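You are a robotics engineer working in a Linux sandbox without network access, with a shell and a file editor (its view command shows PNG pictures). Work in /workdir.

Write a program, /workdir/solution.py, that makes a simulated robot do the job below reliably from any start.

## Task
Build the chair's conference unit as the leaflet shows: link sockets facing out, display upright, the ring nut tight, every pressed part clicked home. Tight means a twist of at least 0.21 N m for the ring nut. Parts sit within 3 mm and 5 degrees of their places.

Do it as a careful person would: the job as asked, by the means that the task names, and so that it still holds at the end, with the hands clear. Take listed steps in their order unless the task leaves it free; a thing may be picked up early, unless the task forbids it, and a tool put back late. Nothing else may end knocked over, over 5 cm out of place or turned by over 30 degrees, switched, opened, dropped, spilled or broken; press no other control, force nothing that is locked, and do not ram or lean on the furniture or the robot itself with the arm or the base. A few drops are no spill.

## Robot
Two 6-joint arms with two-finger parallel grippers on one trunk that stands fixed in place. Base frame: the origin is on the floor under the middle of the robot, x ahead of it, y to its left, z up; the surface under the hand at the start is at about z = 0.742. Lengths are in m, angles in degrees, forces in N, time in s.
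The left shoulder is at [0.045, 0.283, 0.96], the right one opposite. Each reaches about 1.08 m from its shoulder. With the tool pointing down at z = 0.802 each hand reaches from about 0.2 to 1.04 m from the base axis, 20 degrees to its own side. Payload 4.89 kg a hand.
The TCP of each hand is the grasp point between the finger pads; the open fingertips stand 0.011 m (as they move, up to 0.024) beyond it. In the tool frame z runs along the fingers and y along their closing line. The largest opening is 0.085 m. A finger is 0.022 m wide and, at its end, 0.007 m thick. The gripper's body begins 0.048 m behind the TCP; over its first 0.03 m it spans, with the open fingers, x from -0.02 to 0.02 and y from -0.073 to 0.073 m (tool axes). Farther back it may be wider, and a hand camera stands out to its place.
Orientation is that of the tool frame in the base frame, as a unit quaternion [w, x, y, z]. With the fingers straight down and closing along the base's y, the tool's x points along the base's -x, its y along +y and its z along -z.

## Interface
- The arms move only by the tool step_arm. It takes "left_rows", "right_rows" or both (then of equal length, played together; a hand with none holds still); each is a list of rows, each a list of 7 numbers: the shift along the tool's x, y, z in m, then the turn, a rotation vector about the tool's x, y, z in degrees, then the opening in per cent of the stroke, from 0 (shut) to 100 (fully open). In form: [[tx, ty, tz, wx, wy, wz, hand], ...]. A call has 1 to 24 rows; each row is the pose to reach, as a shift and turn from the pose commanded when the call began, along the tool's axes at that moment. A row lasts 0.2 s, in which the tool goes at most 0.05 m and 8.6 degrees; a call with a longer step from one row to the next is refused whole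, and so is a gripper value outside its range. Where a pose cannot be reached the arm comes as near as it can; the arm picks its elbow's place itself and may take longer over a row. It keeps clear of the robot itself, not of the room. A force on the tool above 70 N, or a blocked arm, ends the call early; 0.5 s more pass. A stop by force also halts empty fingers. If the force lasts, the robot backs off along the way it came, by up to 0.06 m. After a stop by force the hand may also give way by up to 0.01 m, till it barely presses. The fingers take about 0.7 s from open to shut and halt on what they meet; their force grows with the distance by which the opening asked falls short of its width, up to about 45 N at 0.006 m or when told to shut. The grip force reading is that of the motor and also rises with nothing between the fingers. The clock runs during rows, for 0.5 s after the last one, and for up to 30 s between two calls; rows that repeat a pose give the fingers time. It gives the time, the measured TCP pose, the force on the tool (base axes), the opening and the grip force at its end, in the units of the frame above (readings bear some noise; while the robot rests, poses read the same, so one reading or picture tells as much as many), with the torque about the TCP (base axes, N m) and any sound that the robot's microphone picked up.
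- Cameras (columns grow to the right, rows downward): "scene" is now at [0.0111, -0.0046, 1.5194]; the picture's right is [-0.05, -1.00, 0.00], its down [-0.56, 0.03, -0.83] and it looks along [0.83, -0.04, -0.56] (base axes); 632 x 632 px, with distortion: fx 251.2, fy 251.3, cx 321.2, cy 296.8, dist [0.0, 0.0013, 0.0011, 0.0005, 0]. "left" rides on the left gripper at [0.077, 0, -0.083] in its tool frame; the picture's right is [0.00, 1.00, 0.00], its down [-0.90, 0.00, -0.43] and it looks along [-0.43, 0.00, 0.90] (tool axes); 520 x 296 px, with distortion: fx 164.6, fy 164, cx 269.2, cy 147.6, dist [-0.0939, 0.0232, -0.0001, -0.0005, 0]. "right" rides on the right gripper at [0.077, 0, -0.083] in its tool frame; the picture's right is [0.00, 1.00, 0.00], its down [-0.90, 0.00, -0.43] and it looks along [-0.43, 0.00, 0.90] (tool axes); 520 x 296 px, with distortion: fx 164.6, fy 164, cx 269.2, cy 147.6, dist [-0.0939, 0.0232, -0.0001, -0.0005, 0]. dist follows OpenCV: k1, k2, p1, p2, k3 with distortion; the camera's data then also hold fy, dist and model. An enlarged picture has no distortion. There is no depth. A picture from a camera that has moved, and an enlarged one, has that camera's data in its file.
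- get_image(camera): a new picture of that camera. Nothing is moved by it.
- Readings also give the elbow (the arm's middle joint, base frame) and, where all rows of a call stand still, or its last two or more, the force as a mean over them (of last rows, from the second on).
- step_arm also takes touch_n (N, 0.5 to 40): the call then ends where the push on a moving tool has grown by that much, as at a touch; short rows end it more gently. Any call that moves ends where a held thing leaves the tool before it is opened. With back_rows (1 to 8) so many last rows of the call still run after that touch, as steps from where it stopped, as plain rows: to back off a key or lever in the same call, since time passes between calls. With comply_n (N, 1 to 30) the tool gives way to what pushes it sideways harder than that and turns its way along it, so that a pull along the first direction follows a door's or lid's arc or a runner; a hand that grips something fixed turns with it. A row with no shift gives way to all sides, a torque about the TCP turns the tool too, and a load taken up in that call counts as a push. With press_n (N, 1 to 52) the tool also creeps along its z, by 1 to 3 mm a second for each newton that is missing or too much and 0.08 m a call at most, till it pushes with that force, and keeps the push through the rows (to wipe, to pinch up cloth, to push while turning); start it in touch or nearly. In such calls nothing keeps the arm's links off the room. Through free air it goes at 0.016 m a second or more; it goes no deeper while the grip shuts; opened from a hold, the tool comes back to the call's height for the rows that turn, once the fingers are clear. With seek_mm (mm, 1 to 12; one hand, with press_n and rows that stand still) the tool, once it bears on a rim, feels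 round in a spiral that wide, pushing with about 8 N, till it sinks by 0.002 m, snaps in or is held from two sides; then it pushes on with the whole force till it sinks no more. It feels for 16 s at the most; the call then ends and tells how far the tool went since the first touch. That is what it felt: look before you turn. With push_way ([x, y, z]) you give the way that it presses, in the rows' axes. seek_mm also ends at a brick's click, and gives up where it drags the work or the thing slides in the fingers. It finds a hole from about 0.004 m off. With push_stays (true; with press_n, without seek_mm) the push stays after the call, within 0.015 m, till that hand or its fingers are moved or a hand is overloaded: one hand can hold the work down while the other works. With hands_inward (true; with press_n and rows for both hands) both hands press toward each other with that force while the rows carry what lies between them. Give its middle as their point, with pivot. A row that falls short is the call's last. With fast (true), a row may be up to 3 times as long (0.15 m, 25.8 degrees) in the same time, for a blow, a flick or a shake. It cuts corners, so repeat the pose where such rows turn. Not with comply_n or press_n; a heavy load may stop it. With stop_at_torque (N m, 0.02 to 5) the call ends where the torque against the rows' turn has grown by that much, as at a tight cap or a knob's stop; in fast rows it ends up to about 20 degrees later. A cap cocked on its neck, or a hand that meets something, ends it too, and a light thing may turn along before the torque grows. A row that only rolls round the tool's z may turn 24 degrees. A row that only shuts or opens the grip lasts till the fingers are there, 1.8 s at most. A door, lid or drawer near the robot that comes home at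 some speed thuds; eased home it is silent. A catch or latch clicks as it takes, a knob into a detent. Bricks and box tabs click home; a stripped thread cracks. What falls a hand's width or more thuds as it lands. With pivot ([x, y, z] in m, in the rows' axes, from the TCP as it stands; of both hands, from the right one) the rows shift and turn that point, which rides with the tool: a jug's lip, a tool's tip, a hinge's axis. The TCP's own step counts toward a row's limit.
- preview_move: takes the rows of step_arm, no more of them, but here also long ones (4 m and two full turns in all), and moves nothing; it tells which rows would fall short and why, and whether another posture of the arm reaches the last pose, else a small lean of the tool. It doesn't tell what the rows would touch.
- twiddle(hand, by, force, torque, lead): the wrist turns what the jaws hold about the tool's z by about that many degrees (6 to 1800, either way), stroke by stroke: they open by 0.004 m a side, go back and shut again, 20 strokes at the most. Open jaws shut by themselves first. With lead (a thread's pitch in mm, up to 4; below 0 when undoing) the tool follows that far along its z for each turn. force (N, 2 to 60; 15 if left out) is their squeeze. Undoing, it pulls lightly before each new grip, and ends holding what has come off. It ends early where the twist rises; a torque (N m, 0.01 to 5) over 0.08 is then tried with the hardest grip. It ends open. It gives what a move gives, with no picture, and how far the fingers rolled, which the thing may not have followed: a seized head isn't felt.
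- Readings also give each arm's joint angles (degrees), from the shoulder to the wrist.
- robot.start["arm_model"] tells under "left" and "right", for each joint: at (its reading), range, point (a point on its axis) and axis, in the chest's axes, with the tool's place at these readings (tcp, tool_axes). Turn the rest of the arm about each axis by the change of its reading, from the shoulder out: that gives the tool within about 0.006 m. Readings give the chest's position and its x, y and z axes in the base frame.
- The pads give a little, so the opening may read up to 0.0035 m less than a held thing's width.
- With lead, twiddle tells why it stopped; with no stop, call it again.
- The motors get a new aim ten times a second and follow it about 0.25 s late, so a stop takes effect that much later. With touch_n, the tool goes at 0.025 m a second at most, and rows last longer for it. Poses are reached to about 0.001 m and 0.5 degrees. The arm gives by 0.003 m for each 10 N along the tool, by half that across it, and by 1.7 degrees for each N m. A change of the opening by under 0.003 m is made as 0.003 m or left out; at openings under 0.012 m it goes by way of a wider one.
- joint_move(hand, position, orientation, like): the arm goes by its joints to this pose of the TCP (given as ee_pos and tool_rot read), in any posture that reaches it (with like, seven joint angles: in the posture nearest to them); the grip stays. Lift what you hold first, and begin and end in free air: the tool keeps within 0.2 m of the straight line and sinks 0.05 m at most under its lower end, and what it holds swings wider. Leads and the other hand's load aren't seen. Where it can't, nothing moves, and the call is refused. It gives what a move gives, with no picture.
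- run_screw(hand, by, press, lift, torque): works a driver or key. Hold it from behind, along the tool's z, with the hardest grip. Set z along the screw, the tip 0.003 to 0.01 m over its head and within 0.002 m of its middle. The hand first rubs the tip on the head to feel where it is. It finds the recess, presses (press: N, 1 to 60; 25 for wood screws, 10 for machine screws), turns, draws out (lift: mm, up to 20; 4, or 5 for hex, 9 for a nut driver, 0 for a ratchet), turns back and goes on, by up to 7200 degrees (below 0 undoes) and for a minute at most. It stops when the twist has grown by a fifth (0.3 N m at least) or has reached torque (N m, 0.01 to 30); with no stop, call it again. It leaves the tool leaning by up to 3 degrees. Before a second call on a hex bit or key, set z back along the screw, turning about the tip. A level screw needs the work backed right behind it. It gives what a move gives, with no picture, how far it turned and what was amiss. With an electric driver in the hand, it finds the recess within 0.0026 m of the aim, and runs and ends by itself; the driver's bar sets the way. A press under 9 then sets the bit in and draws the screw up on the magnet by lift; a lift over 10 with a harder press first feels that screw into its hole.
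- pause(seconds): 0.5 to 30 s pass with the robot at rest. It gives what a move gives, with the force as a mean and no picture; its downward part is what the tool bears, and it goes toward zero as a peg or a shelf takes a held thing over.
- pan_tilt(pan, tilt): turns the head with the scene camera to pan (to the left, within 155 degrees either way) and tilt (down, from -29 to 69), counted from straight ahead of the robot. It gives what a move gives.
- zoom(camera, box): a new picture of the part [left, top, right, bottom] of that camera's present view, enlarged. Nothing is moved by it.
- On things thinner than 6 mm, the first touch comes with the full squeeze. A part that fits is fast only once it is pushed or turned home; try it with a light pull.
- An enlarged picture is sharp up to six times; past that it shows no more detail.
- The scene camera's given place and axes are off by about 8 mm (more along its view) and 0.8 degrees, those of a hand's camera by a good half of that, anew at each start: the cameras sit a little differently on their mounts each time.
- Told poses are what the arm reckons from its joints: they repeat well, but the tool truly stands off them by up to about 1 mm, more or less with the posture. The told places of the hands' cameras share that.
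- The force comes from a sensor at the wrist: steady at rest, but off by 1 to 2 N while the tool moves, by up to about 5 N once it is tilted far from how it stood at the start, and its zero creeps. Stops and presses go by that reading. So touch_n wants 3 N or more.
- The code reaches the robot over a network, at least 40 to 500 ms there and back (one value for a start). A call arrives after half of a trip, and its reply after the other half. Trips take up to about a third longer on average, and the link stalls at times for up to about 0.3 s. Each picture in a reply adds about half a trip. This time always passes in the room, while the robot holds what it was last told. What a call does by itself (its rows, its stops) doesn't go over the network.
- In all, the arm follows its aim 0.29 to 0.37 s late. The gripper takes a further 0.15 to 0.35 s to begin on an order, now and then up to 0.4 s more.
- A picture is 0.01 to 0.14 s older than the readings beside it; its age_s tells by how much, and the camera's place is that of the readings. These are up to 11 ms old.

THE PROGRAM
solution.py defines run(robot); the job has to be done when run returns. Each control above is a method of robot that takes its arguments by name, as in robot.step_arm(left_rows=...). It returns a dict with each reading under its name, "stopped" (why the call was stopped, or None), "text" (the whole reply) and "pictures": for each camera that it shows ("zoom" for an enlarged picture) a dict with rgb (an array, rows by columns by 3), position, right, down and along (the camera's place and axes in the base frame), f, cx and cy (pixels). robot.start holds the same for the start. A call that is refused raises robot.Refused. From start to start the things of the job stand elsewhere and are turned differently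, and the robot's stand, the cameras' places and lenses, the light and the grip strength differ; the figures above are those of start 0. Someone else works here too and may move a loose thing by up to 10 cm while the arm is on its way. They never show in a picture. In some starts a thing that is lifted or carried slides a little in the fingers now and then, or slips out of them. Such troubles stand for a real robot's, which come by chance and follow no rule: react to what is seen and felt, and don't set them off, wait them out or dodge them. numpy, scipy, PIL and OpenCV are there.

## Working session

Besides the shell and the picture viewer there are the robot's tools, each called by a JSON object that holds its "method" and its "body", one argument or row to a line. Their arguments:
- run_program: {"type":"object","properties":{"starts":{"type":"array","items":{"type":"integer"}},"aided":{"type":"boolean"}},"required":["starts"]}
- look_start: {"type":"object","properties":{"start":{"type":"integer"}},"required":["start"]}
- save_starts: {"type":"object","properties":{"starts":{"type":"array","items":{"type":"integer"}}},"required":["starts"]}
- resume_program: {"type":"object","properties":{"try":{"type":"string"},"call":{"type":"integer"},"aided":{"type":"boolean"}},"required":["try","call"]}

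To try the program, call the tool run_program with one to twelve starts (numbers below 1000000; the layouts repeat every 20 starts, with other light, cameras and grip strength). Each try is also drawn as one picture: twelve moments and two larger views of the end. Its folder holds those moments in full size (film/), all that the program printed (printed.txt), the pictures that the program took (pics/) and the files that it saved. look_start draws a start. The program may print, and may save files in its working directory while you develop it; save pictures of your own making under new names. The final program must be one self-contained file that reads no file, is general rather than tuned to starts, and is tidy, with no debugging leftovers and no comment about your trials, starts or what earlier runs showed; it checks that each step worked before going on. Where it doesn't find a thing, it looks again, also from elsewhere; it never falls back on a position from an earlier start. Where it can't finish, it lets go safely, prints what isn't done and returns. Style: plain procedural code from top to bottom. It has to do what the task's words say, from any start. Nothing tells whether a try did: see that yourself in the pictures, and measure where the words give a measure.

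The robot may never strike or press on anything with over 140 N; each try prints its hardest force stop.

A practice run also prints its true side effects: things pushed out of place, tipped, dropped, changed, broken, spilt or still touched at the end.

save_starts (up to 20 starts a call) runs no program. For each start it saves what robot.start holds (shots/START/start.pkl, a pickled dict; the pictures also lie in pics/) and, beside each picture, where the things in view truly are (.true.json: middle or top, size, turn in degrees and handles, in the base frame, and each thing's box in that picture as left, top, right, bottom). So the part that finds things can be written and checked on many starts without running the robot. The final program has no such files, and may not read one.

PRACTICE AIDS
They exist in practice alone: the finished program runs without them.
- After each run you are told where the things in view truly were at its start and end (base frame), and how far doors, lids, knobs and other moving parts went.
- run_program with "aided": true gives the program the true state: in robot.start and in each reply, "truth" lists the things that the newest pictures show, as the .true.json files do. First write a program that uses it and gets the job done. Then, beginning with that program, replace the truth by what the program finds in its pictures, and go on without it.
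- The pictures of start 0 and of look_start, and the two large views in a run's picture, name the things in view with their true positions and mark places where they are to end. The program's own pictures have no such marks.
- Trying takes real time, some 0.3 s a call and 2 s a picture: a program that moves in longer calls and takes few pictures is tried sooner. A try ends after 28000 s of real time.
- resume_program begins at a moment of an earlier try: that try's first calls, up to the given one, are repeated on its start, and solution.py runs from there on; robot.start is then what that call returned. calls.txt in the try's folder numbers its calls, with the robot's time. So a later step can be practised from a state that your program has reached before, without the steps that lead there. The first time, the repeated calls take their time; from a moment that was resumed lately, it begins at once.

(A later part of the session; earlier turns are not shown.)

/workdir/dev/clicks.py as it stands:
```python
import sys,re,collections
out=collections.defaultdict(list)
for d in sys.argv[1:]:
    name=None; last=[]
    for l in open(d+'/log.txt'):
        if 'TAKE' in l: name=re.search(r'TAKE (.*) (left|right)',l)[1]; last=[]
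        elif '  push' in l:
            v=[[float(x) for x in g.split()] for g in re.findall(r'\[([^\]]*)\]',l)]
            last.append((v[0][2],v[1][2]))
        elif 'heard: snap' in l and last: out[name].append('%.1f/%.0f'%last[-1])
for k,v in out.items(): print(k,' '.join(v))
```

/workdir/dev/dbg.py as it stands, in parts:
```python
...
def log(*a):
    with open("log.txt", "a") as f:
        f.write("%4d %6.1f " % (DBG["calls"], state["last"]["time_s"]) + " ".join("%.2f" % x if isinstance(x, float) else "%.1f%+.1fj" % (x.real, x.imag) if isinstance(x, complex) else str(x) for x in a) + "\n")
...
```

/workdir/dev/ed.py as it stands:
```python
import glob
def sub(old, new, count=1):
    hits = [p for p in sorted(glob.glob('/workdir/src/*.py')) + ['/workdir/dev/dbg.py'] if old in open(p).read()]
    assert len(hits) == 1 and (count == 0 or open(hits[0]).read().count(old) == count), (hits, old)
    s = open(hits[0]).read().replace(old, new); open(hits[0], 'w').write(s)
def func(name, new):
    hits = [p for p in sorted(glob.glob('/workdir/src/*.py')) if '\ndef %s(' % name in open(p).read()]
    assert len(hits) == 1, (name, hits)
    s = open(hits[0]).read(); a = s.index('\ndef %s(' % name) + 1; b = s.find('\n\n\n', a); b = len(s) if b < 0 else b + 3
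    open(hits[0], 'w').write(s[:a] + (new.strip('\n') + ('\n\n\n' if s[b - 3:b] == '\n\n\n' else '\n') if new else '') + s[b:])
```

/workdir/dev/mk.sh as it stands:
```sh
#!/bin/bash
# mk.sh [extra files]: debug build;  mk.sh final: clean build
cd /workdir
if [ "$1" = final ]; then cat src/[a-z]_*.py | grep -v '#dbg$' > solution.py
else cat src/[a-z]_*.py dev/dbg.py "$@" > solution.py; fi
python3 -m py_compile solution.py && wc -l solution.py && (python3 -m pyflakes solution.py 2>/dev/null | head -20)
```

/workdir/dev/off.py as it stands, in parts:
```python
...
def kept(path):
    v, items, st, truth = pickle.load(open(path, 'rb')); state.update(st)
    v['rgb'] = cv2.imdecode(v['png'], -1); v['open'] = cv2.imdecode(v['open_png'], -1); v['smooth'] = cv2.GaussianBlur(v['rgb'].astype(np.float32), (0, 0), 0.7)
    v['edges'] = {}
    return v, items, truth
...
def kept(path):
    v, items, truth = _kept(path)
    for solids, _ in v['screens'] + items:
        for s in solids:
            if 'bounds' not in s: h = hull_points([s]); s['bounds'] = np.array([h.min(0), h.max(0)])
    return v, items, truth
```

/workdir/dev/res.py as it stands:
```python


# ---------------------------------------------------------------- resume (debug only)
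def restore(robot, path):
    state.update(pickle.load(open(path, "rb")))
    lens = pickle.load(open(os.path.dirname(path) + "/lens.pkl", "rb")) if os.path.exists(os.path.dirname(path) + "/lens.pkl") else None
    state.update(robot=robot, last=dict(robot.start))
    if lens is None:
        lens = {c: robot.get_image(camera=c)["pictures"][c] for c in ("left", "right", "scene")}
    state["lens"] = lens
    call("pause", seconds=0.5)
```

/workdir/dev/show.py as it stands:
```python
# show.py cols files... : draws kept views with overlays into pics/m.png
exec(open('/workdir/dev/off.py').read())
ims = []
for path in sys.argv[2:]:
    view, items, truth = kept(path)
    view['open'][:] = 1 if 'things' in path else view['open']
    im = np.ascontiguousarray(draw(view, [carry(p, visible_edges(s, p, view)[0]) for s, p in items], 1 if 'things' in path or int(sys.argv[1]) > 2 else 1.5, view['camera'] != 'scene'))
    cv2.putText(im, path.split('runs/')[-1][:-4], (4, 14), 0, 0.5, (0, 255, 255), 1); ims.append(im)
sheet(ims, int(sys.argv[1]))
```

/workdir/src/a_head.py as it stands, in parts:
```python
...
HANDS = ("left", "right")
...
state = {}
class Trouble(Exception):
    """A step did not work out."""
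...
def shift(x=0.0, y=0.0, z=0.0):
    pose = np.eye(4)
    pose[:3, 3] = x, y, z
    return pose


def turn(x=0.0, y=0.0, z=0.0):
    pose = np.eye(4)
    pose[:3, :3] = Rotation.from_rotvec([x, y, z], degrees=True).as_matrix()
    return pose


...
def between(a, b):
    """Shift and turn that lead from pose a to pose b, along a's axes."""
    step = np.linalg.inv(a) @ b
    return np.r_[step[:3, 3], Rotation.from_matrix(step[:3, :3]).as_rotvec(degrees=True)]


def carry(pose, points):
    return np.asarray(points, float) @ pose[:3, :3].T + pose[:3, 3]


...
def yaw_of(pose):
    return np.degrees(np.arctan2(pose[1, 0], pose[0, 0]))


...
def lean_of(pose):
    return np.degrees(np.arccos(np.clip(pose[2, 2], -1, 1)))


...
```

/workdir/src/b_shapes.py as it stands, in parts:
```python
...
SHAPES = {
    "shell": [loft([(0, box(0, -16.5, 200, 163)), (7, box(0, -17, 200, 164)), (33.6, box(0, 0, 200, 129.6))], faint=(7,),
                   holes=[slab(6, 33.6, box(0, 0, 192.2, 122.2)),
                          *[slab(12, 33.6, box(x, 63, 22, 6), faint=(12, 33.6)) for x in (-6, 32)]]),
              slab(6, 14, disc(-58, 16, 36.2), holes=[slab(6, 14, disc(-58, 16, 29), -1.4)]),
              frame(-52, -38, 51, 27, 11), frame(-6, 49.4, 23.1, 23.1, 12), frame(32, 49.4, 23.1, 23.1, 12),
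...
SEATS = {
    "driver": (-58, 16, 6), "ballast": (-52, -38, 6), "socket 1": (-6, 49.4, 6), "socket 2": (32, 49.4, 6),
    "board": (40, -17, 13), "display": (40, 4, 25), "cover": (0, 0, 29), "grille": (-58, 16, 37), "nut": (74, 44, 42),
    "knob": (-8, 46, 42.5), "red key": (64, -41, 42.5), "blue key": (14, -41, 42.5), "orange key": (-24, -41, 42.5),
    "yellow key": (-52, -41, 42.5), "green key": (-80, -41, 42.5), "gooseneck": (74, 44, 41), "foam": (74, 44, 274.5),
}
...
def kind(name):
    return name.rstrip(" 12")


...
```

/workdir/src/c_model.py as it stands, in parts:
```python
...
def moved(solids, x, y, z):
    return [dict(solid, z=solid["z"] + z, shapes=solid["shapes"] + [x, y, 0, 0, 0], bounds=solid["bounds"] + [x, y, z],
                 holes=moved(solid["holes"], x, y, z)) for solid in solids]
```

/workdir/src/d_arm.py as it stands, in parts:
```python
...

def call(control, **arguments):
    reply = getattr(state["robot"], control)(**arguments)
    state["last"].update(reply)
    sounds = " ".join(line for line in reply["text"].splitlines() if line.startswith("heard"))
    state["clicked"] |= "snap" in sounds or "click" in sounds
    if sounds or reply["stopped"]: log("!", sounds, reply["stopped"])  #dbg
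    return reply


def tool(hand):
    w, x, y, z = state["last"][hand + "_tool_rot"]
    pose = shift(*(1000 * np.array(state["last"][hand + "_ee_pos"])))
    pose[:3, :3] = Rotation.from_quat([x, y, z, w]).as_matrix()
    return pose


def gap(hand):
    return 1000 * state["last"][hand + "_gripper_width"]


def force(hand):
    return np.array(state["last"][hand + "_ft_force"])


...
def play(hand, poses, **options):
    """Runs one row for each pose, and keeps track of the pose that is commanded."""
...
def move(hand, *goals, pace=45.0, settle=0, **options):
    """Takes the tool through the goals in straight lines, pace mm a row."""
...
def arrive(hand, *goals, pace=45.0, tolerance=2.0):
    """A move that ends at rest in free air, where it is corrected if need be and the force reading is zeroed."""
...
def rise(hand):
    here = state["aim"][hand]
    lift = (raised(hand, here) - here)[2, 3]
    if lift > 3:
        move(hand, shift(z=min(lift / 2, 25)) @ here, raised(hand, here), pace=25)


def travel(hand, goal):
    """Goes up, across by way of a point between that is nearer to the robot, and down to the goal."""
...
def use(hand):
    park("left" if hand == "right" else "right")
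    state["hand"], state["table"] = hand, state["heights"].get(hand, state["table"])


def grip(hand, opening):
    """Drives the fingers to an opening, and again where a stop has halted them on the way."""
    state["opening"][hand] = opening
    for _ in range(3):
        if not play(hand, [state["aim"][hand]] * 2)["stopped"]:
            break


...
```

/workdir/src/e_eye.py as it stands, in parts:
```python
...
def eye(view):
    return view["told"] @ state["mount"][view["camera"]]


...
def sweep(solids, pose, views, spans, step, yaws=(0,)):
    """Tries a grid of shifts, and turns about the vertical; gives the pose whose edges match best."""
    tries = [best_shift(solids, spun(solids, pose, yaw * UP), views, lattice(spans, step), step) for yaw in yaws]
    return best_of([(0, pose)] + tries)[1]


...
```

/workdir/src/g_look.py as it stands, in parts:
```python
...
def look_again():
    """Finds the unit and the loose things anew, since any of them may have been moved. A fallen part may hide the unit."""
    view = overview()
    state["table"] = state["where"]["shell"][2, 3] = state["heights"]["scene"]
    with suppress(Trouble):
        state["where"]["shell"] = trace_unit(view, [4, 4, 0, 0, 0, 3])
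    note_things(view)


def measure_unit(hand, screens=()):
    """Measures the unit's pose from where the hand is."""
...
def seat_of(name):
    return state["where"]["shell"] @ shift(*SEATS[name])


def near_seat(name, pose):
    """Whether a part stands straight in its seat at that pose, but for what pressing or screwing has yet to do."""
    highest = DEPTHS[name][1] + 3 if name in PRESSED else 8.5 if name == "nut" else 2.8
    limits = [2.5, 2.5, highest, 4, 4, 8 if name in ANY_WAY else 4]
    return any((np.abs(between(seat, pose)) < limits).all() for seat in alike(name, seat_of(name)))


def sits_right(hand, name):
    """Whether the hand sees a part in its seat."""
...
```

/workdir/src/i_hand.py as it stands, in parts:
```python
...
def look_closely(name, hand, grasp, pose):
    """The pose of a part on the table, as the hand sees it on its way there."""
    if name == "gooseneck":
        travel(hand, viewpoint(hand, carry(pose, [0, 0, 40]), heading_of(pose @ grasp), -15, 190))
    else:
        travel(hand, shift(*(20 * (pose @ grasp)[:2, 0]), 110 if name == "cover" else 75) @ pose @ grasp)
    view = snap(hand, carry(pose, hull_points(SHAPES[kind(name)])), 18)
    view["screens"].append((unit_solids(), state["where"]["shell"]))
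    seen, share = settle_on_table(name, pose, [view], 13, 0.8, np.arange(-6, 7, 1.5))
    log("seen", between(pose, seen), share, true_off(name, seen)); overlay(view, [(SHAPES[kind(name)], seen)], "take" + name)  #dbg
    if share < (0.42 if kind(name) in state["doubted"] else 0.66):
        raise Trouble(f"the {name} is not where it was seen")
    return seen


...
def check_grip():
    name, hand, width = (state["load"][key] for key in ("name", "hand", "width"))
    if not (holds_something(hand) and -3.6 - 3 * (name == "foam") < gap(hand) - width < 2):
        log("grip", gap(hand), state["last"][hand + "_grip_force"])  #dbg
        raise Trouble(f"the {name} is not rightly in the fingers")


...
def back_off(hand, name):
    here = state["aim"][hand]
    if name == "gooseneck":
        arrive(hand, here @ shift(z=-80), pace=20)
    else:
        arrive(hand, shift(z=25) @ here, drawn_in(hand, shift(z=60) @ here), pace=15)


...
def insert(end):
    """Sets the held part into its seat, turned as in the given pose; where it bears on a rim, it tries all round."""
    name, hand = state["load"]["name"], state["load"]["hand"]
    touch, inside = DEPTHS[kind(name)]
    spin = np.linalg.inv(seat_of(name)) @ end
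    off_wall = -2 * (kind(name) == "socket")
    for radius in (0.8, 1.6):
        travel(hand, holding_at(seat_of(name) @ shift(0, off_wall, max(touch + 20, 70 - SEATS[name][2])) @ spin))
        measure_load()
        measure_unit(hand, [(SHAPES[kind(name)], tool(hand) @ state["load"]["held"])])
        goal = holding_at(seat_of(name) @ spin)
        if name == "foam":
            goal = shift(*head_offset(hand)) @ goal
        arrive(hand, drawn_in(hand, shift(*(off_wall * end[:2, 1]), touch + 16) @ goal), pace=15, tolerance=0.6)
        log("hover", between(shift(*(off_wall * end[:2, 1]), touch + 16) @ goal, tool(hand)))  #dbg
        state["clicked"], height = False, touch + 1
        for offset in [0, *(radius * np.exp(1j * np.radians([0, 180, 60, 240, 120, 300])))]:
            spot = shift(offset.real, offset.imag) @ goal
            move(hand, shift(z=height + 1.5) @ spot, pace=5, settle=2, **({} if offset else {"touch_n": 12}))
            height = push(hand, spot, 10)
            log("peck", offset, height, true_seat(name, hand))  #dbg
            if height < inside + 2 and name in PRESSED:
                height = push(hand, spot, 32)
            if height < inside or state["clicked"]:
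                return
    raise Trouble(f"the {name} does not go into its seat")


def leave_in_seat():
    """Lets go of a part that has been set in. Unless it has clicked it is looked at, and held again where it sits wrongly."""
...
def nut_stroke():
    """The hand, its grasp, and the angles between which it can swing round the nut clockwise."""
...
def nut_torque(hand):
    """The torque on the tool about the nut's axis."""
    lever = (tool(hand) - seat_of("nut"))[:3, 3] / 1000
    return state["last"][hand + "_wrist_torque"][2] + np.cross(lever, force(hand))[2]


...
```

```bash
cd /workdir && python3 - <<'EOF'
import glob,re
import numpy as np
for p in sorted(glob.glob('runs/02[4-7]_*/log.txt')):
    L=open(p).read().splitlines()
    nut=[l.split('NUT')[1] for l in L if ' NUT ' in l]
    st=[float(l.split()[4]) for l in L if ' stroke ' in l]
    gf=[float(l.split()[-1]) for l in L if ' stroke ' in l]
    firm=[re.sub(' +',' ',l.split('firm')[1].split(']')[0]) for l in L if ' firm ' in l]
    z=[re.sub(' +',' ',l.split('[')[1].split(']')[0]).split()[2] for l in L if 'SEATED nut' in l]
    i=max(k for k,l in enumerate(L) if ' firm ' in l); u=[l for l in L[i:] if ' unit ' in l][0].split('[')[1].split(']')[0].split()
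    print(p[5:-8], nut[-1], z, 'n',len(st), 'drift %.2f sd %.2f'%(np.median(st[:-1]),np.std(st[:-1])), 'last',st[-2:], 'grip %.0f'%np.median(gf), 'yaw',u[5], firm if len(firm)<4 else len(firm))
EOF
```

```text
024_start100  right 100 -20 0.00 ['4.81'] n 10 drift 0.03 sd 0.02 last [0.08, -0.02] grip 17 yaw -0.23 [' [0. 0.08 0.08 0.22 0.18 0.27 0.26 0.22 0.18 0.06 0.22 0.35']
024_start101  right 80 -10 15.00 ['4.17'] n 13 drift -0.01 sd 0.02 last [0.03, -0.1] grip 18 yaw 0.01 [' [0. 0.34']
024_start102  left 50 -60 0.00 ['4.35'] n 11 drift 0.01 sd 0.01 last [0.02, -0.09] grip 17 yaw -0.01 [' [0. 0.24 0.38']
024_start103  right 90 -20 15.00 ['4.39'] n 11 drift 0.03 sd 0.03 last [0.02, -0.09] grip 20 yaw 0.31 [' [0. 0.28 0.37']
024_start104  left 20 -80 15.00 ['4.31'] n 12 drift 0.04 sd 0.03 last [0.01, -0.21] grip 17 yaw -0.07 [' [0. 0.2 0.33']
024_start105  left 50 -70 5.00 ['4.52'] n 9 drift -0.01 sd 0.03 last [-0.01, -0.15] grip 17 yaw -0.11 [' [0. 0.29 0.35']
024_start106  right 100 -20 20.00 ['4.5'] n 10 drift -0.05 sd 0.02 last [-0.08, -0.23] grip 18 yaw -0.15 [' [0. 0.38']
024_start107  left 60 -60 0.00 ['4.23'] n 10 drift 0.03 sd 0.01 last [0.02, -0.18] grip 17 yaw -0.21 [' [0. 0.12 0.06 0.19 0.32 0.35']
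025_start108  left 0 -80 25.00 ['4.6'] n 15 drift 0.17 sd 0.02 last [0.15, -0.04] grip 18 yaw -0.09 [' [0. 0.33 0.4 ']
025_start109  right 100 -10 15.00 ['4.'] n 11 drift 0.01 sd 0.03 last [-0.0, -0.11] grip 18 yaw -0.14 [' [0. 0.22 0.35']
025_start110  right 90 -30 0.00 ['4.86'] n 10 drift 0.02 sd 0.01 last [0.03, -0.22] grip 17 yaw 0.07 [' [0. 0.12 0.07 0.18 0.3 0.36']
025_start111  left 20 -70 15.00 ['4.21'] n 12 drift 0.03 sd 0.03 last [-0.02, 0.01] grip 17 yaw -0.21 [' [0. 0.2 0.25 0.27 0.42']
025_start112  left 40 -50 25.00 ['4.64'] n 13 drift -0.03 sd 0.04 last [-0.03, -0.18] grip 18 yaw -0.41 [' [0. 0.32 0.28 0.26 0.04 0.26 0.4 ']
025_start113  right 70 -20 20.00 ['4.17'] n 13 drift 0.00 sd 0.03 last [-0.03, -0.03] grip 17 yaw -0.16 [' [0. 0.21 0.12 0.14 0.23 0.32 0.4 ']
025_start114  right 90 -30 10.00 ['4.59'] n 9 drift 0.04 sd 0.03 last [0.01, -0.09] grip 20 yaw -0.07 [' [0. 0.4']
025_start115  left 40 -70 15.00 ['4.51'] n 11 drift 0.06 sd 0.01 last [0.07, 0.03] grip 17 yaw -0.19 [' [0. 0.22 0.32 0.39']
025_start116  right 110 -10 0.00 ['3.94'] n 10 drift 0.01 sd 0.02 last [-0.02, -0.25] grip 18 yaw 0.05 [' [0. 0.24 0.19 0.09 0.15 0.28 0.36']
025_start117  left 60 -60 0.00 ['4.89'] n 10 drift 0.03 sd 0.02 last [0.04, -0.16] grip 17 yaw -0.19 [' [0. 0.22 0.14 0.09 0.14 0.27 0.27 0.37']
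026_start10257  left 60 -60 0.00 ['4.99'] n 10 drift 0.02 sd 0.01 last [0.02, -0.18] grip 18 yaw -0.12 [' [0. 0.25 0.17 0.1 0.09 0.28 0.35']
026_start118  left 40 -80 5.00 ['4.54'] n 10 drift 0.01 sd 0.02 last [-0.02, -0.2] grip 17 yaw -0.13 [' [ 0. 0.19 0.16 -0.02 0.15 0.31 0.33']
026_start119  right 70 -30 25.00 ['3.85'] n 12 drift 0.19 sd 0.03 last [0.17, -0.02] grip 18 yaw -0.19 [' [0. 0.33 0.45']
026_start3012  left 40 -50 25.00 ['4.48'] n 13 drift 0.07 sd 0.02 last [0.1, -0.06] grip 19 yaw -0.19 [' [ 0. 0.22 0.12 0.1 -0.03 0.14 0.25 0.28 0.35']
026_start4507  left 60 -60 0.00 ['4.26'] n 10 drift -0.01 sd 0.04 last [-0.08, -0.18] grip 17 yaw -0.13 [' [0. 0.13 0.09 0.26 0.37']
026_start5218  left 40 -80 5.00 ['4.51'] n 10 drift 0.01 sd 0.01 last [-0.01, -0.25] grip 17 yaw -0.08 [' [0. 0.26 0.21 0.14 0.13 0.23 0.37']
026_start6639  right 70 -30 25.00 ['3.97'] n 12 drift 0.04 sd 0.02 last [0.02, -0.15] grip 18 yaw -0.49 [' [0. 0.36']
026_start7003  right 90 -20 15.00 ['4.35'] n 11 drift -0.04 sd 0.02 last [-0.04, -0.15] grip 17 yaw -0.25 [' [0. 0.22 0.29 0.43']
026_start8116  right 110 -10 0.00 ['4.94'] n 10 drift 0.00 sd 0.02 last [0.04, -0.22] grip 17 yaw -0.08 [' [ 0. 0.21 0.07 -0.01 0.2 0.26 0.34']
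026_start9410  right 90 -30 0.00 ['3.78'] n 9 drift 0.03 sd 0.01 last [0.03, 0.01] grip 17 yaw -0.04 [' [0. 0.21 0.28 0.33 0.34']
027_start121  right 80 -10 15.00 ['4.64'] n 13 drift 0.01 sd 0.03 last [-0.03, -0.13] grip 19 yaw -0. [' [0. 0.35']
027_start127  left 60 -60 0.00 ['4.29'] n 10 drift 0.01 sd 0.03 last [0.03, -0.25] grip 19 yaw -0.01 [' [0. 0.3 0.46']
027_start132  left 40 -50 25.00 ['4.82'] n 8 drift 0.18 sd 0.03 last [0.2, 0.17] grip 18 yaw 0.01 8
027_start135  left 40 -70 15.00 ['5.3'] n 11 drift 0.02 sd 0.02 last [0.01, -0.22] grip 21 yaw -0.11 [' [0. 0.17 0.27 0.31 0.41']
027_start137  left 60 -60 0.00 ['4.83'] n 10 drift 0.02 sd 0.02 last [0.05, -0.24] grip 19 yaw -0.02 [' [0. 0.26 0.16 0.14 0.04 0.21 0.36']
027_start138  left 40 -80 5.00 ['5.41'] n 10 drift -0.03 sd 0.03 last [-0.0, -0.15] grip 17 yaw -0.08 [' [0. 0.11 0.07 0.11 0.22 0.28 0.39']
027_start152  left 40 -50 25.00 ['3.71'] n 13 drift 0.01 sd 0.02 last [0.01, -0.0] grip 17 yaw -0.12 [' [0. 0.26 0.16 0.03 0.14 0.23 0.34']
027_start158  left 40 -80 5.00 ['3.62'] n 9 drift 0.01 sd 0.02 last [0.0, -0.01] grip 19 yaw -0.1 [' [0. 0.26 0.37']
```

```bash
cd /workdir && export OMP_NUM_THREADS=1 && A=runs/027_start132 && python3 - <<'EOF'
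exec(open('/workdir/dev/off.py').read())
for A, u, t in (('runs/027_start132', 'v_0166_unit.pkl', 'v_0169_trouble.pkl'),):
    v, items, _ = kept(A + '/' + t)
    load = state['load']; seat = seat_of(load['name'])
    print(load['name'], 'part rel seat at trouble', between(seat, v['tool'] @ load['held']))
    print('held', between(np.eye(4), np.linalg.inv(load['held'])), 'seen', between(np.eye(4), np.linalg.inv(load['seen'])))
for f in sorted(glob.glob('runs/027_start132/v_0[0-3]*_unit.pkl')):
    v, items, _ = kept(f); s = items[0][1]; print(f[-15:], v['camera'], carry(s, [-6, 63, 33]), yaw_of(s), carry(s, [-6, 63, 33]) @ turn(z=-106.8)[:3, :3])
EOF
python3 dev/show.py 2 $A/v_0165_handsocket1.pkl $A/v_0169_trouble.pkl $A/v_0166_unit.pkl $A/v_0246_unit.pkl; sed -n 128,141p $A/log.txt
```

```text
socket 1 part rel seat at trouble [ 1.17  0.59 20.92  0.43 -0.1  -0.22]
held [   1.26  -10.27   33.89 -116.7   116.63   21.56] seen [   1.25  -10.01   33.73 -116.7   116.63   21.56]
v_0091_unit.pkl left [982.54  99.31 773.98] -106.67068365860543 [-379.06  911.9   773.98]
v_0102_unit.pkl left [982.54 100.2  773.93] -106.51416120446868 [-379.91  911.65  773.93]
v_0116_unit.pkl left [982.27 100.34 773.97] -106.41708140369374 [-379.97  911.34  773.97]
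v_0126_unit.pkl left [982.56 100.53 774.01] -106.4018856659534 [-380.23  911.57  774.01]
v_0166_unit.pkl left [982.51 100.13 773.72] -106.43300288273383 [-379.83  911.63  773.72]
v_0246_unit.pkl left [982.53 100.14 773.79] -106.46115036798145 [-379.84  911.65  773.79]
v_0257_unit.pkl left [982.53 100.01 773.7 ] -106.36959390042745 [-379.73  911.69  773.7 ]
v_0307_unit.pkl left [982.56 100.11 773.89] -106.41527466865087 [-379.83  911.69  773.89]
v_0318_unit.pkl left [982.64 100.35 773.88] -106.40781631778012 [-380.08  911.7   773.88]
v_0332_unit.pkl left [982.4  100.5  774.11] -106.38839033519596 [-380.16  911.42  774.11]
v_0343_unit.pkl left [982.42 100.47 774.21] -106.53255026583079 [-380.13  911.45  774.21]
v_0356_unit.pkl left [982.27 100.58 773.86] -106.43392498162004 [-380.2   911.27  773.86]
v_0382_unit.pkl left [982.18 100.19 773.98] -106.49367348343957 [-379.8   911.31  773.98]
v_0395_unit.pkl left [982.42  99.86 773.82] -106.76613267640695 [-379.55  911.63  773.82]
 233  405.7 TAKE socket 1 left 5 25 25 5.33
 238  418.4 seen [-0.53 -1.19 -0.   -0.    0.    0.11] 0.80 T-
 241  424.7 shut 22.00 49.20 [-0.74  0.51 -0.83  0.03 -0.24 -0.1 ]
 242  424.7 gripped [-0.99  0.79  0.05  0.04 -0.23  0.15] 0.92 slide 1.10 0.04 T-
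 245  430.0 in hand [-0.11 -0.32  0.34 -0.01 -0.22 -0.06] 0.73 slide 0.22 0.01 T-
 246  430.0 unit [ 0.44 -0.02 -1.48  0.    0.01 -0.29] 0.86
 247  432.3 hover [-0.54 -0.05  0.31  0.12 -0.14 -0.34]
 248  434.1   push [-0.14  0.53  9.34] [ 0.   0.7 -0.6] [ 0.14 -0.53  0.16]
 249  435.2   push [0.16 0.53 5.34] [0.  0.4 0.8] [-0.11 -0.7   0.16]
 250  436.4   push [ 0.26 -0.17  2.04] [ 0.4  0.  -0.1] [-0.26 -0.16 -0.54]
 251  437.6   push [ 0.36 -0.27  0.54] [-0.2  0.7  4.7] [-0.44 -0.01 -3.04]
 252  438.7   push [ 0.46 -0.27  0.54] [-0.7  1.1  9.2] [-0.59  0.17 -6.36]
 253  439.9   push [ 0.26 -0.07  0.54] [ 1.6 -1.3 12.5] [-0.56  0.24 -7.88]
 253  439.9 peck 0 0.54 
```

View /workdir/pics/m.png

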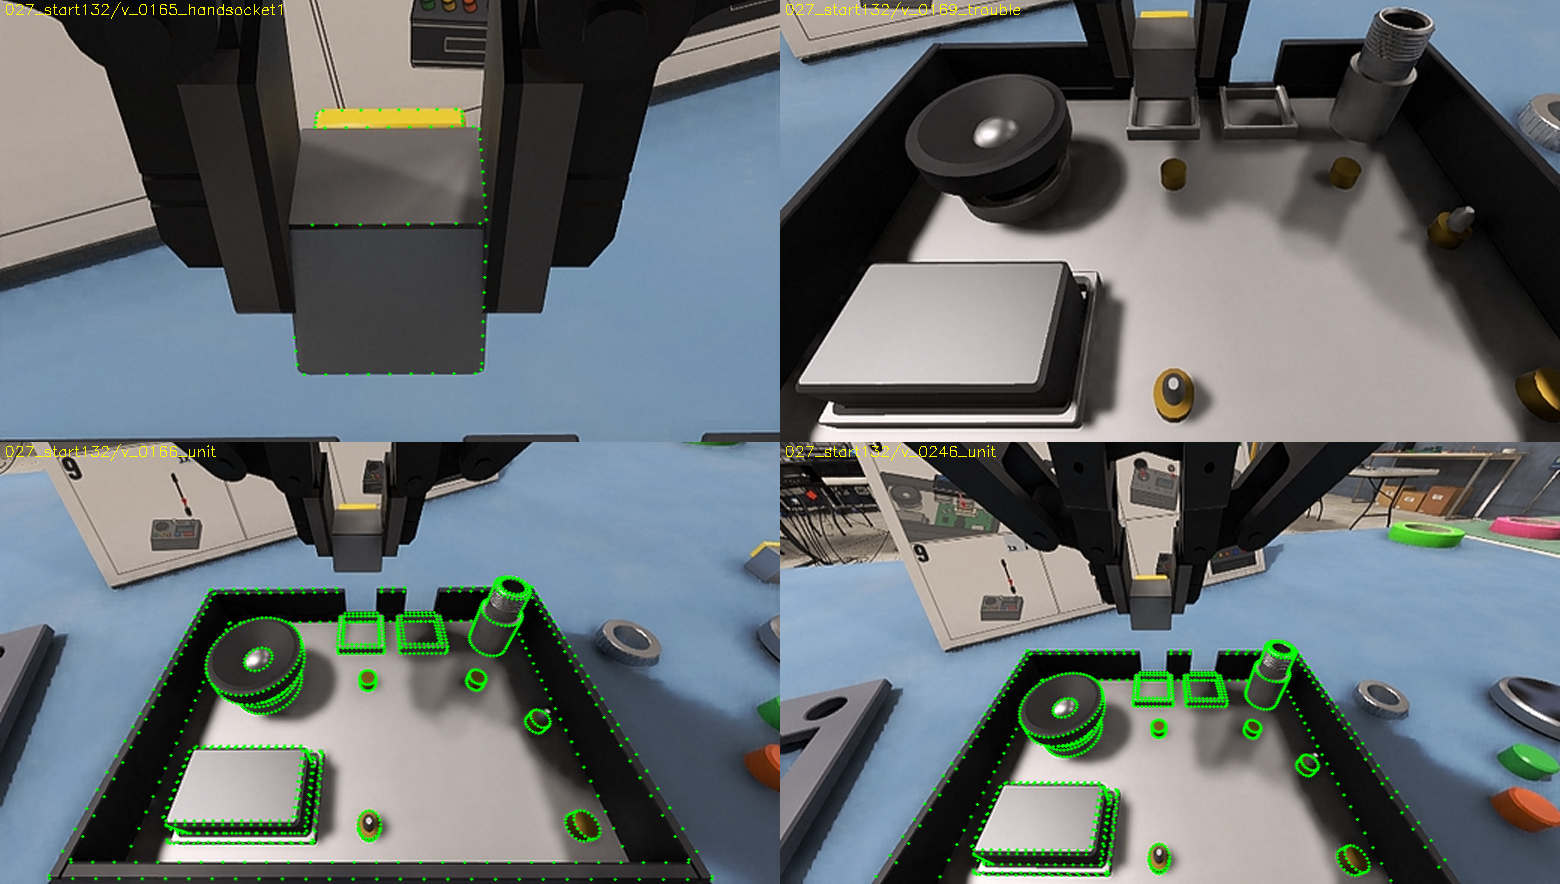

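```bash
cd /workdir && python3 - <<'EOF'
exec(open('dev/ed.py').read())
sub('''            move(hand, shift(z=height + 1.5) @ spot, pace=5, settle=2, **({} if offset else {"touch_n": 12}))
''','''            with suppress(Trouble):
                move(hand, shift(z=height + 1.5) @ spot, pace=5, settle=2, **({} if offset else {"touch_n": 12}))
            check_grip()
''')
sub('''    state["clicked"] |= "snap" in sounds or "click" in sounds
''','''    latest = max(("click", "snap", "pop"), key=sounds.rfind)
    if latest in sounds:
        state["clicked"] = latest != "pop"
''')
sub('''def call(control, **arguments):
    reply = getattr''','''def call(control, **arguments):
    """Runs a control and keeps its readings. A part is heard to click or snap home, and to pop out again."""
    reply = getattr''')
func('tighten', '''
def draw_tight(hand, poses):
    """Turns the nut through the poses with a firm grip until it resists, lets go, and gives the twist that it has borne.

    The reading drifts as the hand swings, so the twist is counted from the higher one with open fingers, before or after.
    """
    torques = [nut_torque(hand)]
    grip(hand, 0)
    if abs(gap(hand) - 29) > 3.6:
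        raise Trouble("the nut is not rightly in the fingers")
    for pose in poses:
        move(hand, pose, settle=2)
        torques.append(nut_torque(hand))
        grown = max(torques) - torques[0]
        if grown > 0.33 or len(torques) > 7 and grown < 0.12:
            break
    move(hand, tool(hand))
    grip(hand, 40)
    call("pause", seconds=0.5)
    log("firm", np.array(torques) - torques[0], "after", nut_torque(hand) - torques[0])  #dbg
    return max(torques) - max(torques[0], nut_torque(hand))


def tighten():
    """Runs the nut down with a light grip, stroke by stroke; whenever it feels snug, a firm grip tries to draw it tight."""
    hand, grasp, first, last = nut_stroke()
    log("NUT", hand, first, last, 180 - lean_of(grasp))  #dbg

    def swung(spins, height=0):
        return [seat_of("nut") @ turn(z=spin) @ shift(z=height) @ grasp for spin in spins]

    use(hand)
    rise(hand)
    state["opening"][hand] = 40
    travel(hand, *swung([(first + last) / 2], 40))
    measure_unit(hand)
    move(hand, *swung(np.linspace((first + last) / 2, first, 9), 25))
    move(hand, *swung([first]), pace=5, settle=2, touch_n=10)
    run_down, alarm, snug = 0, 0.14, False
    for _ in range(50):
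        if snug:
            if draw_tight(hand, swung(np.arange(first - 2.5, first - 40.1, -2.5))) > 0.27:
                break
            alarm, snug = alarm + 0.04, False
        else:
            grip(hand, 27)
            spins = np.arange(first - 7.5, last - 0.1, -7.5)
            snug = play(hand, swung([*spins, spins[-1]]), stop_at_torque=alarm)["stopped"] or run_down > 1300
            log("stroke", run_down, nut_torque(hand), force(hand) - state["tare"], gap(hand), state["last"][hand + "_grip_force"])  #dbg
            move(hand, tool(hand))
            grip(hand, 40)
        now = yaw_of(np.linalg.inv(seat_of("nut")) @ tool(hand) @ np.linalg.inv(grasp))
        run_down += first - now
        arrive(hand, *swung(np.linspace(now, first, int((first - now) / 7.5) + 2)[1:]))
    else:
        raise Trouble("the nut does not get tight")
    back_off(hand, "nut")
    measure_unit(hand)
    if not sits_right(hand, "nut"):
        raise Trouble("the nut is stuck above its seat")
''')
func('unit_solids', '''
def unit_solids(but=None):
    """The shell with the parts that are built in."""
    return SHAPES["shell"] + [solid for name in state["built"] if name != but for solid in moved(SHAPES[kind(name)], *SEATS[name])]
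''')
sub('''    view["screens"].append((unit_solids(), state["where"]["shell"]))
    pose = sweep(solids, seat @ shift(z=3)''','''    view["screens"].append((unit_solids(name), state["where"]["shell"]))
    pose = sweep(solids, seat @ shift(z=3)''')
sub('''8.5 if name == "nut" else 2.8''','''8.5 if name == "nut" and name not in state["built"] else 2.8''')
EOF
cat > dev/r3.py <<'EOF'

def run(robot):
    R = "/workdir/runs/027_start132/"
    restore(robot, R + "state_0422.pkl")
    v, items, st, _ = pickle.load(open(R + "v_0447_unit.pkl", "rb")); state.update(st); state["where"]["shell"] = items[0][1]
    state["aim"] = {h: tool(h) for h in HANDS}
    tighten()
    print(open("log.txt").read())
EOF
bash dev/mk.sh dev/res.py dev/r3.py
```

```text
1924 solution.py
```

{"method": "resume_program", "body": {
  "try": "027_start132",
  "call": 447
}}

```text
start 132: the program ran to its end; ended at 961 s after 132 calls; force stops 0; side effects: none; picture: runs/029_start132/film.png
truly, at the start (base frame, m): unit shell middle [0.905, 0.116, 0.768], turned -107.0 degrees; steel ballast middle [0.982, -0.088, 0.753], turned -126.0 degrees; main board middle [0.742, 0.257, 0.751], turned -88.0 degrees; link socket block middle [1.003, -0.158, 0.752], turned -94.0 degrees; link socket block middle [0.94, -0.229, 0.752], turned -116.0 degrees; loudspeaker driver middle [0.927, -0.288, 0.757], turned -113.0 degrees; top cover middle [0.961, 0.393, 0.753], turned -84.0 degrees; display module middle [0.758, 0.452, 0.749], turned -73.0 degrees; ring nut middle [0.917, -0.055, 0.747], turned -102.0 degrees; speaker grille middle [0.875, -0.157, 0.749], turned -89.0 degrees; green vote key middle [0.857, -0.091, 0.748], turned -106.0 degrees; yellow vote key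 middle [0.768, -0.098, 0.748], turned -105.0 degrees; orange vote key middle [0.842, -0.056, 0.748], turned -97.0 degrees; blue priority key middle [0.798, -0.273, 0.748], turned -83.0 degrees; red talk key middle [0.751, -0.285, 0.748], turned -84.0 degrees; volume knob middle [0.823, -0.229, 0.75], turned -78.0 degrees
truly, at the end (base frame, m): unit shell middle [0.905, 0.117, 0.768], turned -107.0 degrees; main board middle [0.893, 0.079, 0.764], turned -107.0 degrees; top cover middle [0.92, 0.113, 0.782], turned -107.0 degrees; display module middle [0.913, 0.073, 0.774], turned -107.0 degrees; ring nut middle [0.942, 0.029, 0.789], turned -112.0 degrees; speaker grille middle [0.952, 0.164, 0.787], turned -75.0 degrees; green vote key middle [0.857, -0.091, 0.748], turned -106.0 degrees; yellow vote key middle [0.768, -0.098, 0.748], turned -105.0 degrees; orange vote key middle [0.842, -0.056, 0.748], turned -97.0 degrees; blue priority key middle [0.798, -0.273, 0.748], turned -83.0 degrees; red talk key middle [0.751, -0.285, 0.748], turned -84.0 degrees; volume knob middle [0.823, -0.229, 0.75], turned -78.0 degrees; short gooseneck middle [0.71, 0.06, 0.751], turned 105.0 degrees; foam windshield middle [0.861, -0.342, 0.763], turned -82.0 degrees; leaflet middle [1.213, 0.094, 0.875], turned -78.0 degrees
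   1  724.8 NUT left 40 -50 25.00
   3  727.2 unit [-0.17  0.01 -0.22 -0.02  0.04  0.01] 0.87
   7  736.3 !  stopped in row 7 (left hand): the torque grew by the amount asked; the commanded pose is now the measured one
   7  736.3 stroke 0 0.09 [ 0.4 -1.3  0.9] 29.10 18.70
  21  756.4 firm [0.   0.06 0.01 0.06 0.07 0.04 0.08 0.1 ] after 0.10
  24  762.5 !  stopped in row 8 (left hand): the torque grew by the amount asked; the commanded pose is now the measured one
  24  762.5 stroke 64.95 0.11 [ 0.4 -3.6  0.2] 29.10 16.40
  38  782.8 firm [ 0.    0.01 -0.    0.01  0.05  0.08  0.05  0.11] after 0.10
  41  790.1 !  stopped in row 10 (left hand): the torque grew by the amount asked; the commanded pose is now the measured one
  41  790.1 stroke 132.30 0.13 [-0.7 -2.5  0.6] 29.50 16.80
  64  822.8 firm [0.   0.04 0.01 0.04 0.04 0.11 0.12 0.08 0.13 0.12 0.14 0.16 0.13 0.15 0.13 0.2  0.14] after 0.13
  67  831.1 stroke 235.78 0.19 [-0.6 -5.9  0.4] 29.50 18.50
  72  842.6 stroke 325.78 0.19 [ 1.1 -5.4 -0.5] 29.50 18.00
  77  855.0 stroke 415.97 0.16 [ 0.7 -7.   0.1] 29.10 16.10
  82  867.2 stroke 506.12 0.16 [ 0.4 -6.1 -0.4] 29.10 17.40
  87  878.8 stroke 596.21 0.21 [-2.6 -4.5  0.1] 29.10 18.30
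  92  890.2 stroke 686.25 0.20 [-4.1 -3.5  0. ] 29.10 18.00
  97  902.8 stroke 776.17 0.21 [ 0.  -5.6  0.9] 29.10 18.00
 102  915.2 stroke 866.04 0.19 [ 0.9 -6.5 -0.1] 28.80 18.30
 107  927.2 stroke 955.88 0.18 [ 1.  -6.2 -0.6] 28.80 17.80
 112  937.6 !  stopped in row 8 (left hand): the torque grew by the amount asked; the commanded pose is now the measured one
 112  937.6 stroke 1045.95 0.01 [ 0.  -3.3  0.7] 29.10 18.90
 126  957.8 firm [0.   0.24 0.21 0.16 0.08 0.23 0.32 0.39] after 0.10
 128  960.2 unit [ 0.22 -0.6   0.35 -0.01 -0.02 -0.23] 0.92
 129  960.2 SEATED nut [ 0.24 -0.48  1.22  0.69 -0.14  0.  ] 0.84 T-
```

```bash
cd /workdir && cat > dev/r4.py <<'EOF'

_measure_unit = measure_unit
def measure_unit(hand, screens=()):
    _measure_unit(hand, screens)
    if state["load"]: state["where"]["shell"] = state["where"]["shell"] @ shift(1.5)

def run(robot):
    R = "/workdir/runs/027_start132/"
    restore(robot, R + "state_0127.pkl")
    v, items, st, _ = pickle.load(open(R + "v_0166_unit.pkl", "rb")); state.update(st); state["where"]["shell"] = items[0][1]
    state["aim"] = {h: tool(h) for h in HANDS}; state["opening"]["left"] = 0
    try:
        insert(seat_of("socket 1")); leave_in_seat()
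    except Trouble as t: print("TROUBLE", t)
    print("".join(l[:150] + "\n" for l in open("log.txt").read().splitlines()))
EOF
bash dev/mk.sh dev/res.py dev/r4.py
```

```text
1931 solution.py
```

{"method": "resume_program", "body": {
  "try": "027_start132",
  "call": 166
}}

```text
start 132: the program ran to its end; ended at 330 s after 33 calls; force stops 0; side effects: none; picture: runs/030_start132/film.png
truly, at the start (base frame, m): unit shell middle [0.905, 0.116, 0.768], turned -107.0 degrees; steel ballast middle [0.982, -0.088, 0.753], turned -126.0 degrees; main board middle [0.742, 0.257, 0.751], turned -88.0 degrees; link socket block middle [1.003, -0.158, 0.752], turned -94.0 degrees; link socket block middle [0.94, -0.229, 0.752], turned -116.0 degrees; loudspeaker driver middle [0.927, -0.288, 0.757], turned -113.0 degrees; top cover middle [0.961, 0.393, 0.753], turned -84.0 degrees; display module middle [0.758, 0.452, 0.749], turned -73.0 degrees; ring nut middle [0.917, -0.055, 0.747], turned -102.0 degrees; speaker grille middle [0.875, -0.157, 0.749], turned -89.0 degrees; green vote key middle [0.857, -0.091, 0.748], turned -106.0 degrees; yellow vote key middle [0.768, -0.098, 0.748], turned -105.0 degrees; orange vote key middle [0.842, -0.056, 0.748], turned -97.0 degrees; blue priority key middle [0.798, -0.273, 0.748], turned -83.0 degrees; red talk key middle [0.751, -0.285, 0.748], turned -84.0 degrees; volume knob middle [0.823, -0.229, 0.75], turned -78.0 degrees
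truly, at the end (base frame, m): unit shell middle [0.905, 0.117, 0.768], turned -107.0 degrees; steel ballast middle [0.899, 0.172, 0.759], turned -107.0 degrees; main board middle [0.742, 0.257, 0.751], turned -88.0 degrees; link socket block middle [0.972, 0.103, 0.758], turned -106.0 degrees; link socket block middle [0.94, -0.229, 0.752], turned -116.0 degrees; loudspeaker driver middle [0.953, 0.163, 0.763], turned -68.0 degrees; top cover middle [0.961, 0.393, 0.753], turned -84.0 degrees; ring nut middle [0.917, -0.055, 0.747], turned -102.0 degrees; speaker grille middle [0.875, -0.157, 0.749], turned -89.0 degrees; green vote key middle [0.857, -0.091, 0.748], turned -106.0 degrees; yellow vote key middle [0.768, -0.098, 0.748], turned -105.0 degrees; orange vote key middle [0.842, -0.056, 0.748], turned -97.0 degrees; blue priority key middle [0.798, -0.273, 0.748], turned -83.0 degrees; red talk key middle [0.751, -0.285, 0.748], turned -84.0 degrees; volume knob middle [0.823, -0.229, 0.75], turned -78.0 degrees; short gooseneck middle [0.71, 0.06, 0.751], turned 105.0 degrees
   4  299.6 in hand [ 0.57  0.1   0.14  0.08 -0.01 -0.09] 0.89 slide 0.60 0.08 T-
   5  299.6 unit [ 0.08  0.07  0.04 -0.01  0.01 -0.05] 0.88
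   6  301.9 hover [-0.55 -0.07 -0.12  0.08  0.09  0.18]
   7  303.4 !  stopped in row 4 (left hand): the force on the tool changed by as much as was asked; the commanded pose now lies on the row's line, as 
   7  303.4   push [-0.28 -0.84 20.3 ] [ 0.8 -0.5  0.8] [0. 0. 0.]
   8  304.6   push [-0.28 -0.84 20.2 ] [-0.9  0.3  6.5] [ 0.08  0.2  -3.9 ]
   9  305.7   push [-0.08 -0.94 20.1 ] [-2.7  0.6 10.6] [-0.34  0.38 -6.4 ]
   9  305.7 peck 0 20.10 
  10  307.3   push [ 0.52  0.06 21.1 ] [-0.2  0.  -0.7] [-0.52 -0.06  0.5 ]
  11  308.4   push [ 0.82 -0.04 20.5 ] [-0.8  0.5  4.2] [-0.98  0.03 -2.9 ]
  12  309.6   push [ 0.62 -0.14 20.3 ] [-0.6  1.1  9.1] [-0.98  0.25 -6.22]
  13  310.8   push [ 0.62 -0.04 20.3 ] [ 0.1 -0.7 10.5] [-1.13  0.43 -7.78]
  13  310.8 peck 0.8+0.0j 20.30 
  14  312.3   push [ 0.52 -0.14 21.2 ] [0.7 0.3 0.2] [-0.52  0.14  0.6 ]
  15  313.5   push [ 0.62 -0.44 20.6 ] [-0.5  0.9  4.6] [-0.78  0.49 -2.8 ]
  16  314.6   push [ 0.72 -0.24 20.5 ] [-1.5 -0.8  8.4] [-1.    0.51 -6.06]
  17  315.8   push [ 0.62 -0.34 20.4 ] [-0.4  1.2 11.6] [-1.28  0.41 -7.8 ]
  17  315.8 peck -0.8+0.0j 20.40 
  18  317.3   push [ 0.52  0.16 21.3 ] [ 0.1 -0.2  0. ] [-0.52 -0.16  0.6 ]
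  19  318.5   push [ 0.52 -0.14 17.6 ] [-0.2  0.2 -0.1] [-0.68  0.09  0.3 ]
  20  319.6   push [ 0.52 -0.14 13.4 ] [ 1.3 -0.3  0.2] [-0.84  0.13  0.5 ]
  21  320.8   push [0.52 0.06 9.9 ] [ 0.  -0.4  0.4] [-0.99 -0.03  0.  ]
  22  321.9   push [-0.18  0.26  5.7 ] [ 1.  -0.3  0.2] [-0.45 -0.25  0.2 ]
  23  323.1   push [0.42 0.46 2.1 ] [2.2 0.2 2. ] [-1.   -0.53 -0.2 ]
  24  324.2   push [0.62 0.26 0.5 ] [-0.4  2.9  5.8] [-0.65 -0.28 -2.6 ]
  25  325.4   push [0.72 0.36 0.5 ] [-1.1  1.4 10.5] [-0.85  0.35 -5.48]
  25  325.4 peck 0.4+0.7j 0.50 
  29  330.1 unit [-1.57  0.24  0.1   0.    0.01  0.02] 0.87
  30  330.1 SEATED socket 1 [ 0.07 -0.03  0.86  0.78  0.22  0.65] 0.94 T-
```

```bash
cd /workdir && cat dev/check.py && python3 dev/clicks.py 2>&1 | tail -14 | cut -c1-220; bash dev/mk.sh
```

```text
# per run: which pressed parts snapped, nut torque, pecks, time per part
import sys, re
PRESSED = ("display", "grille", "knob", "red key", "blue key", "orange key", "yellow key", "green key", "gooseneck", "foam")
for d in sys.argv[1:]:
    part, snaps, pecks, takes, firm, other = None, set(), {}, {}, None, []
    for line in open(d + '/log.txt'):
        m = re.search(r'TAKE (.*) (left|right) ', line)
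        if m: part = m[1]; takes[part] = takes.get(part, 0) + 1
        if 'heard' in line:
            if 'snap' in line or 'click' in line: snaps.add(part)
            else: other.append((part, line.split('heard: ')[1].split()[0]))
        if ' peck ' in line: pecks[part] = pecks.get(part, 0) + 1
        if ' firm ' in line: firm = line.split('firm')[1].strip()
    print(d[-8:], 'unclicked', [p for p in PRESSED if p not in snaps], 'pecks', {k: v for k, v in pecks.items() if v > 1}, 'takes', {k: v for k, v in takes.items() if v > 1}, re.sub(' +', ' ', firm or '')[-24:], {o[1] for o in other})
1905 solution.py
```

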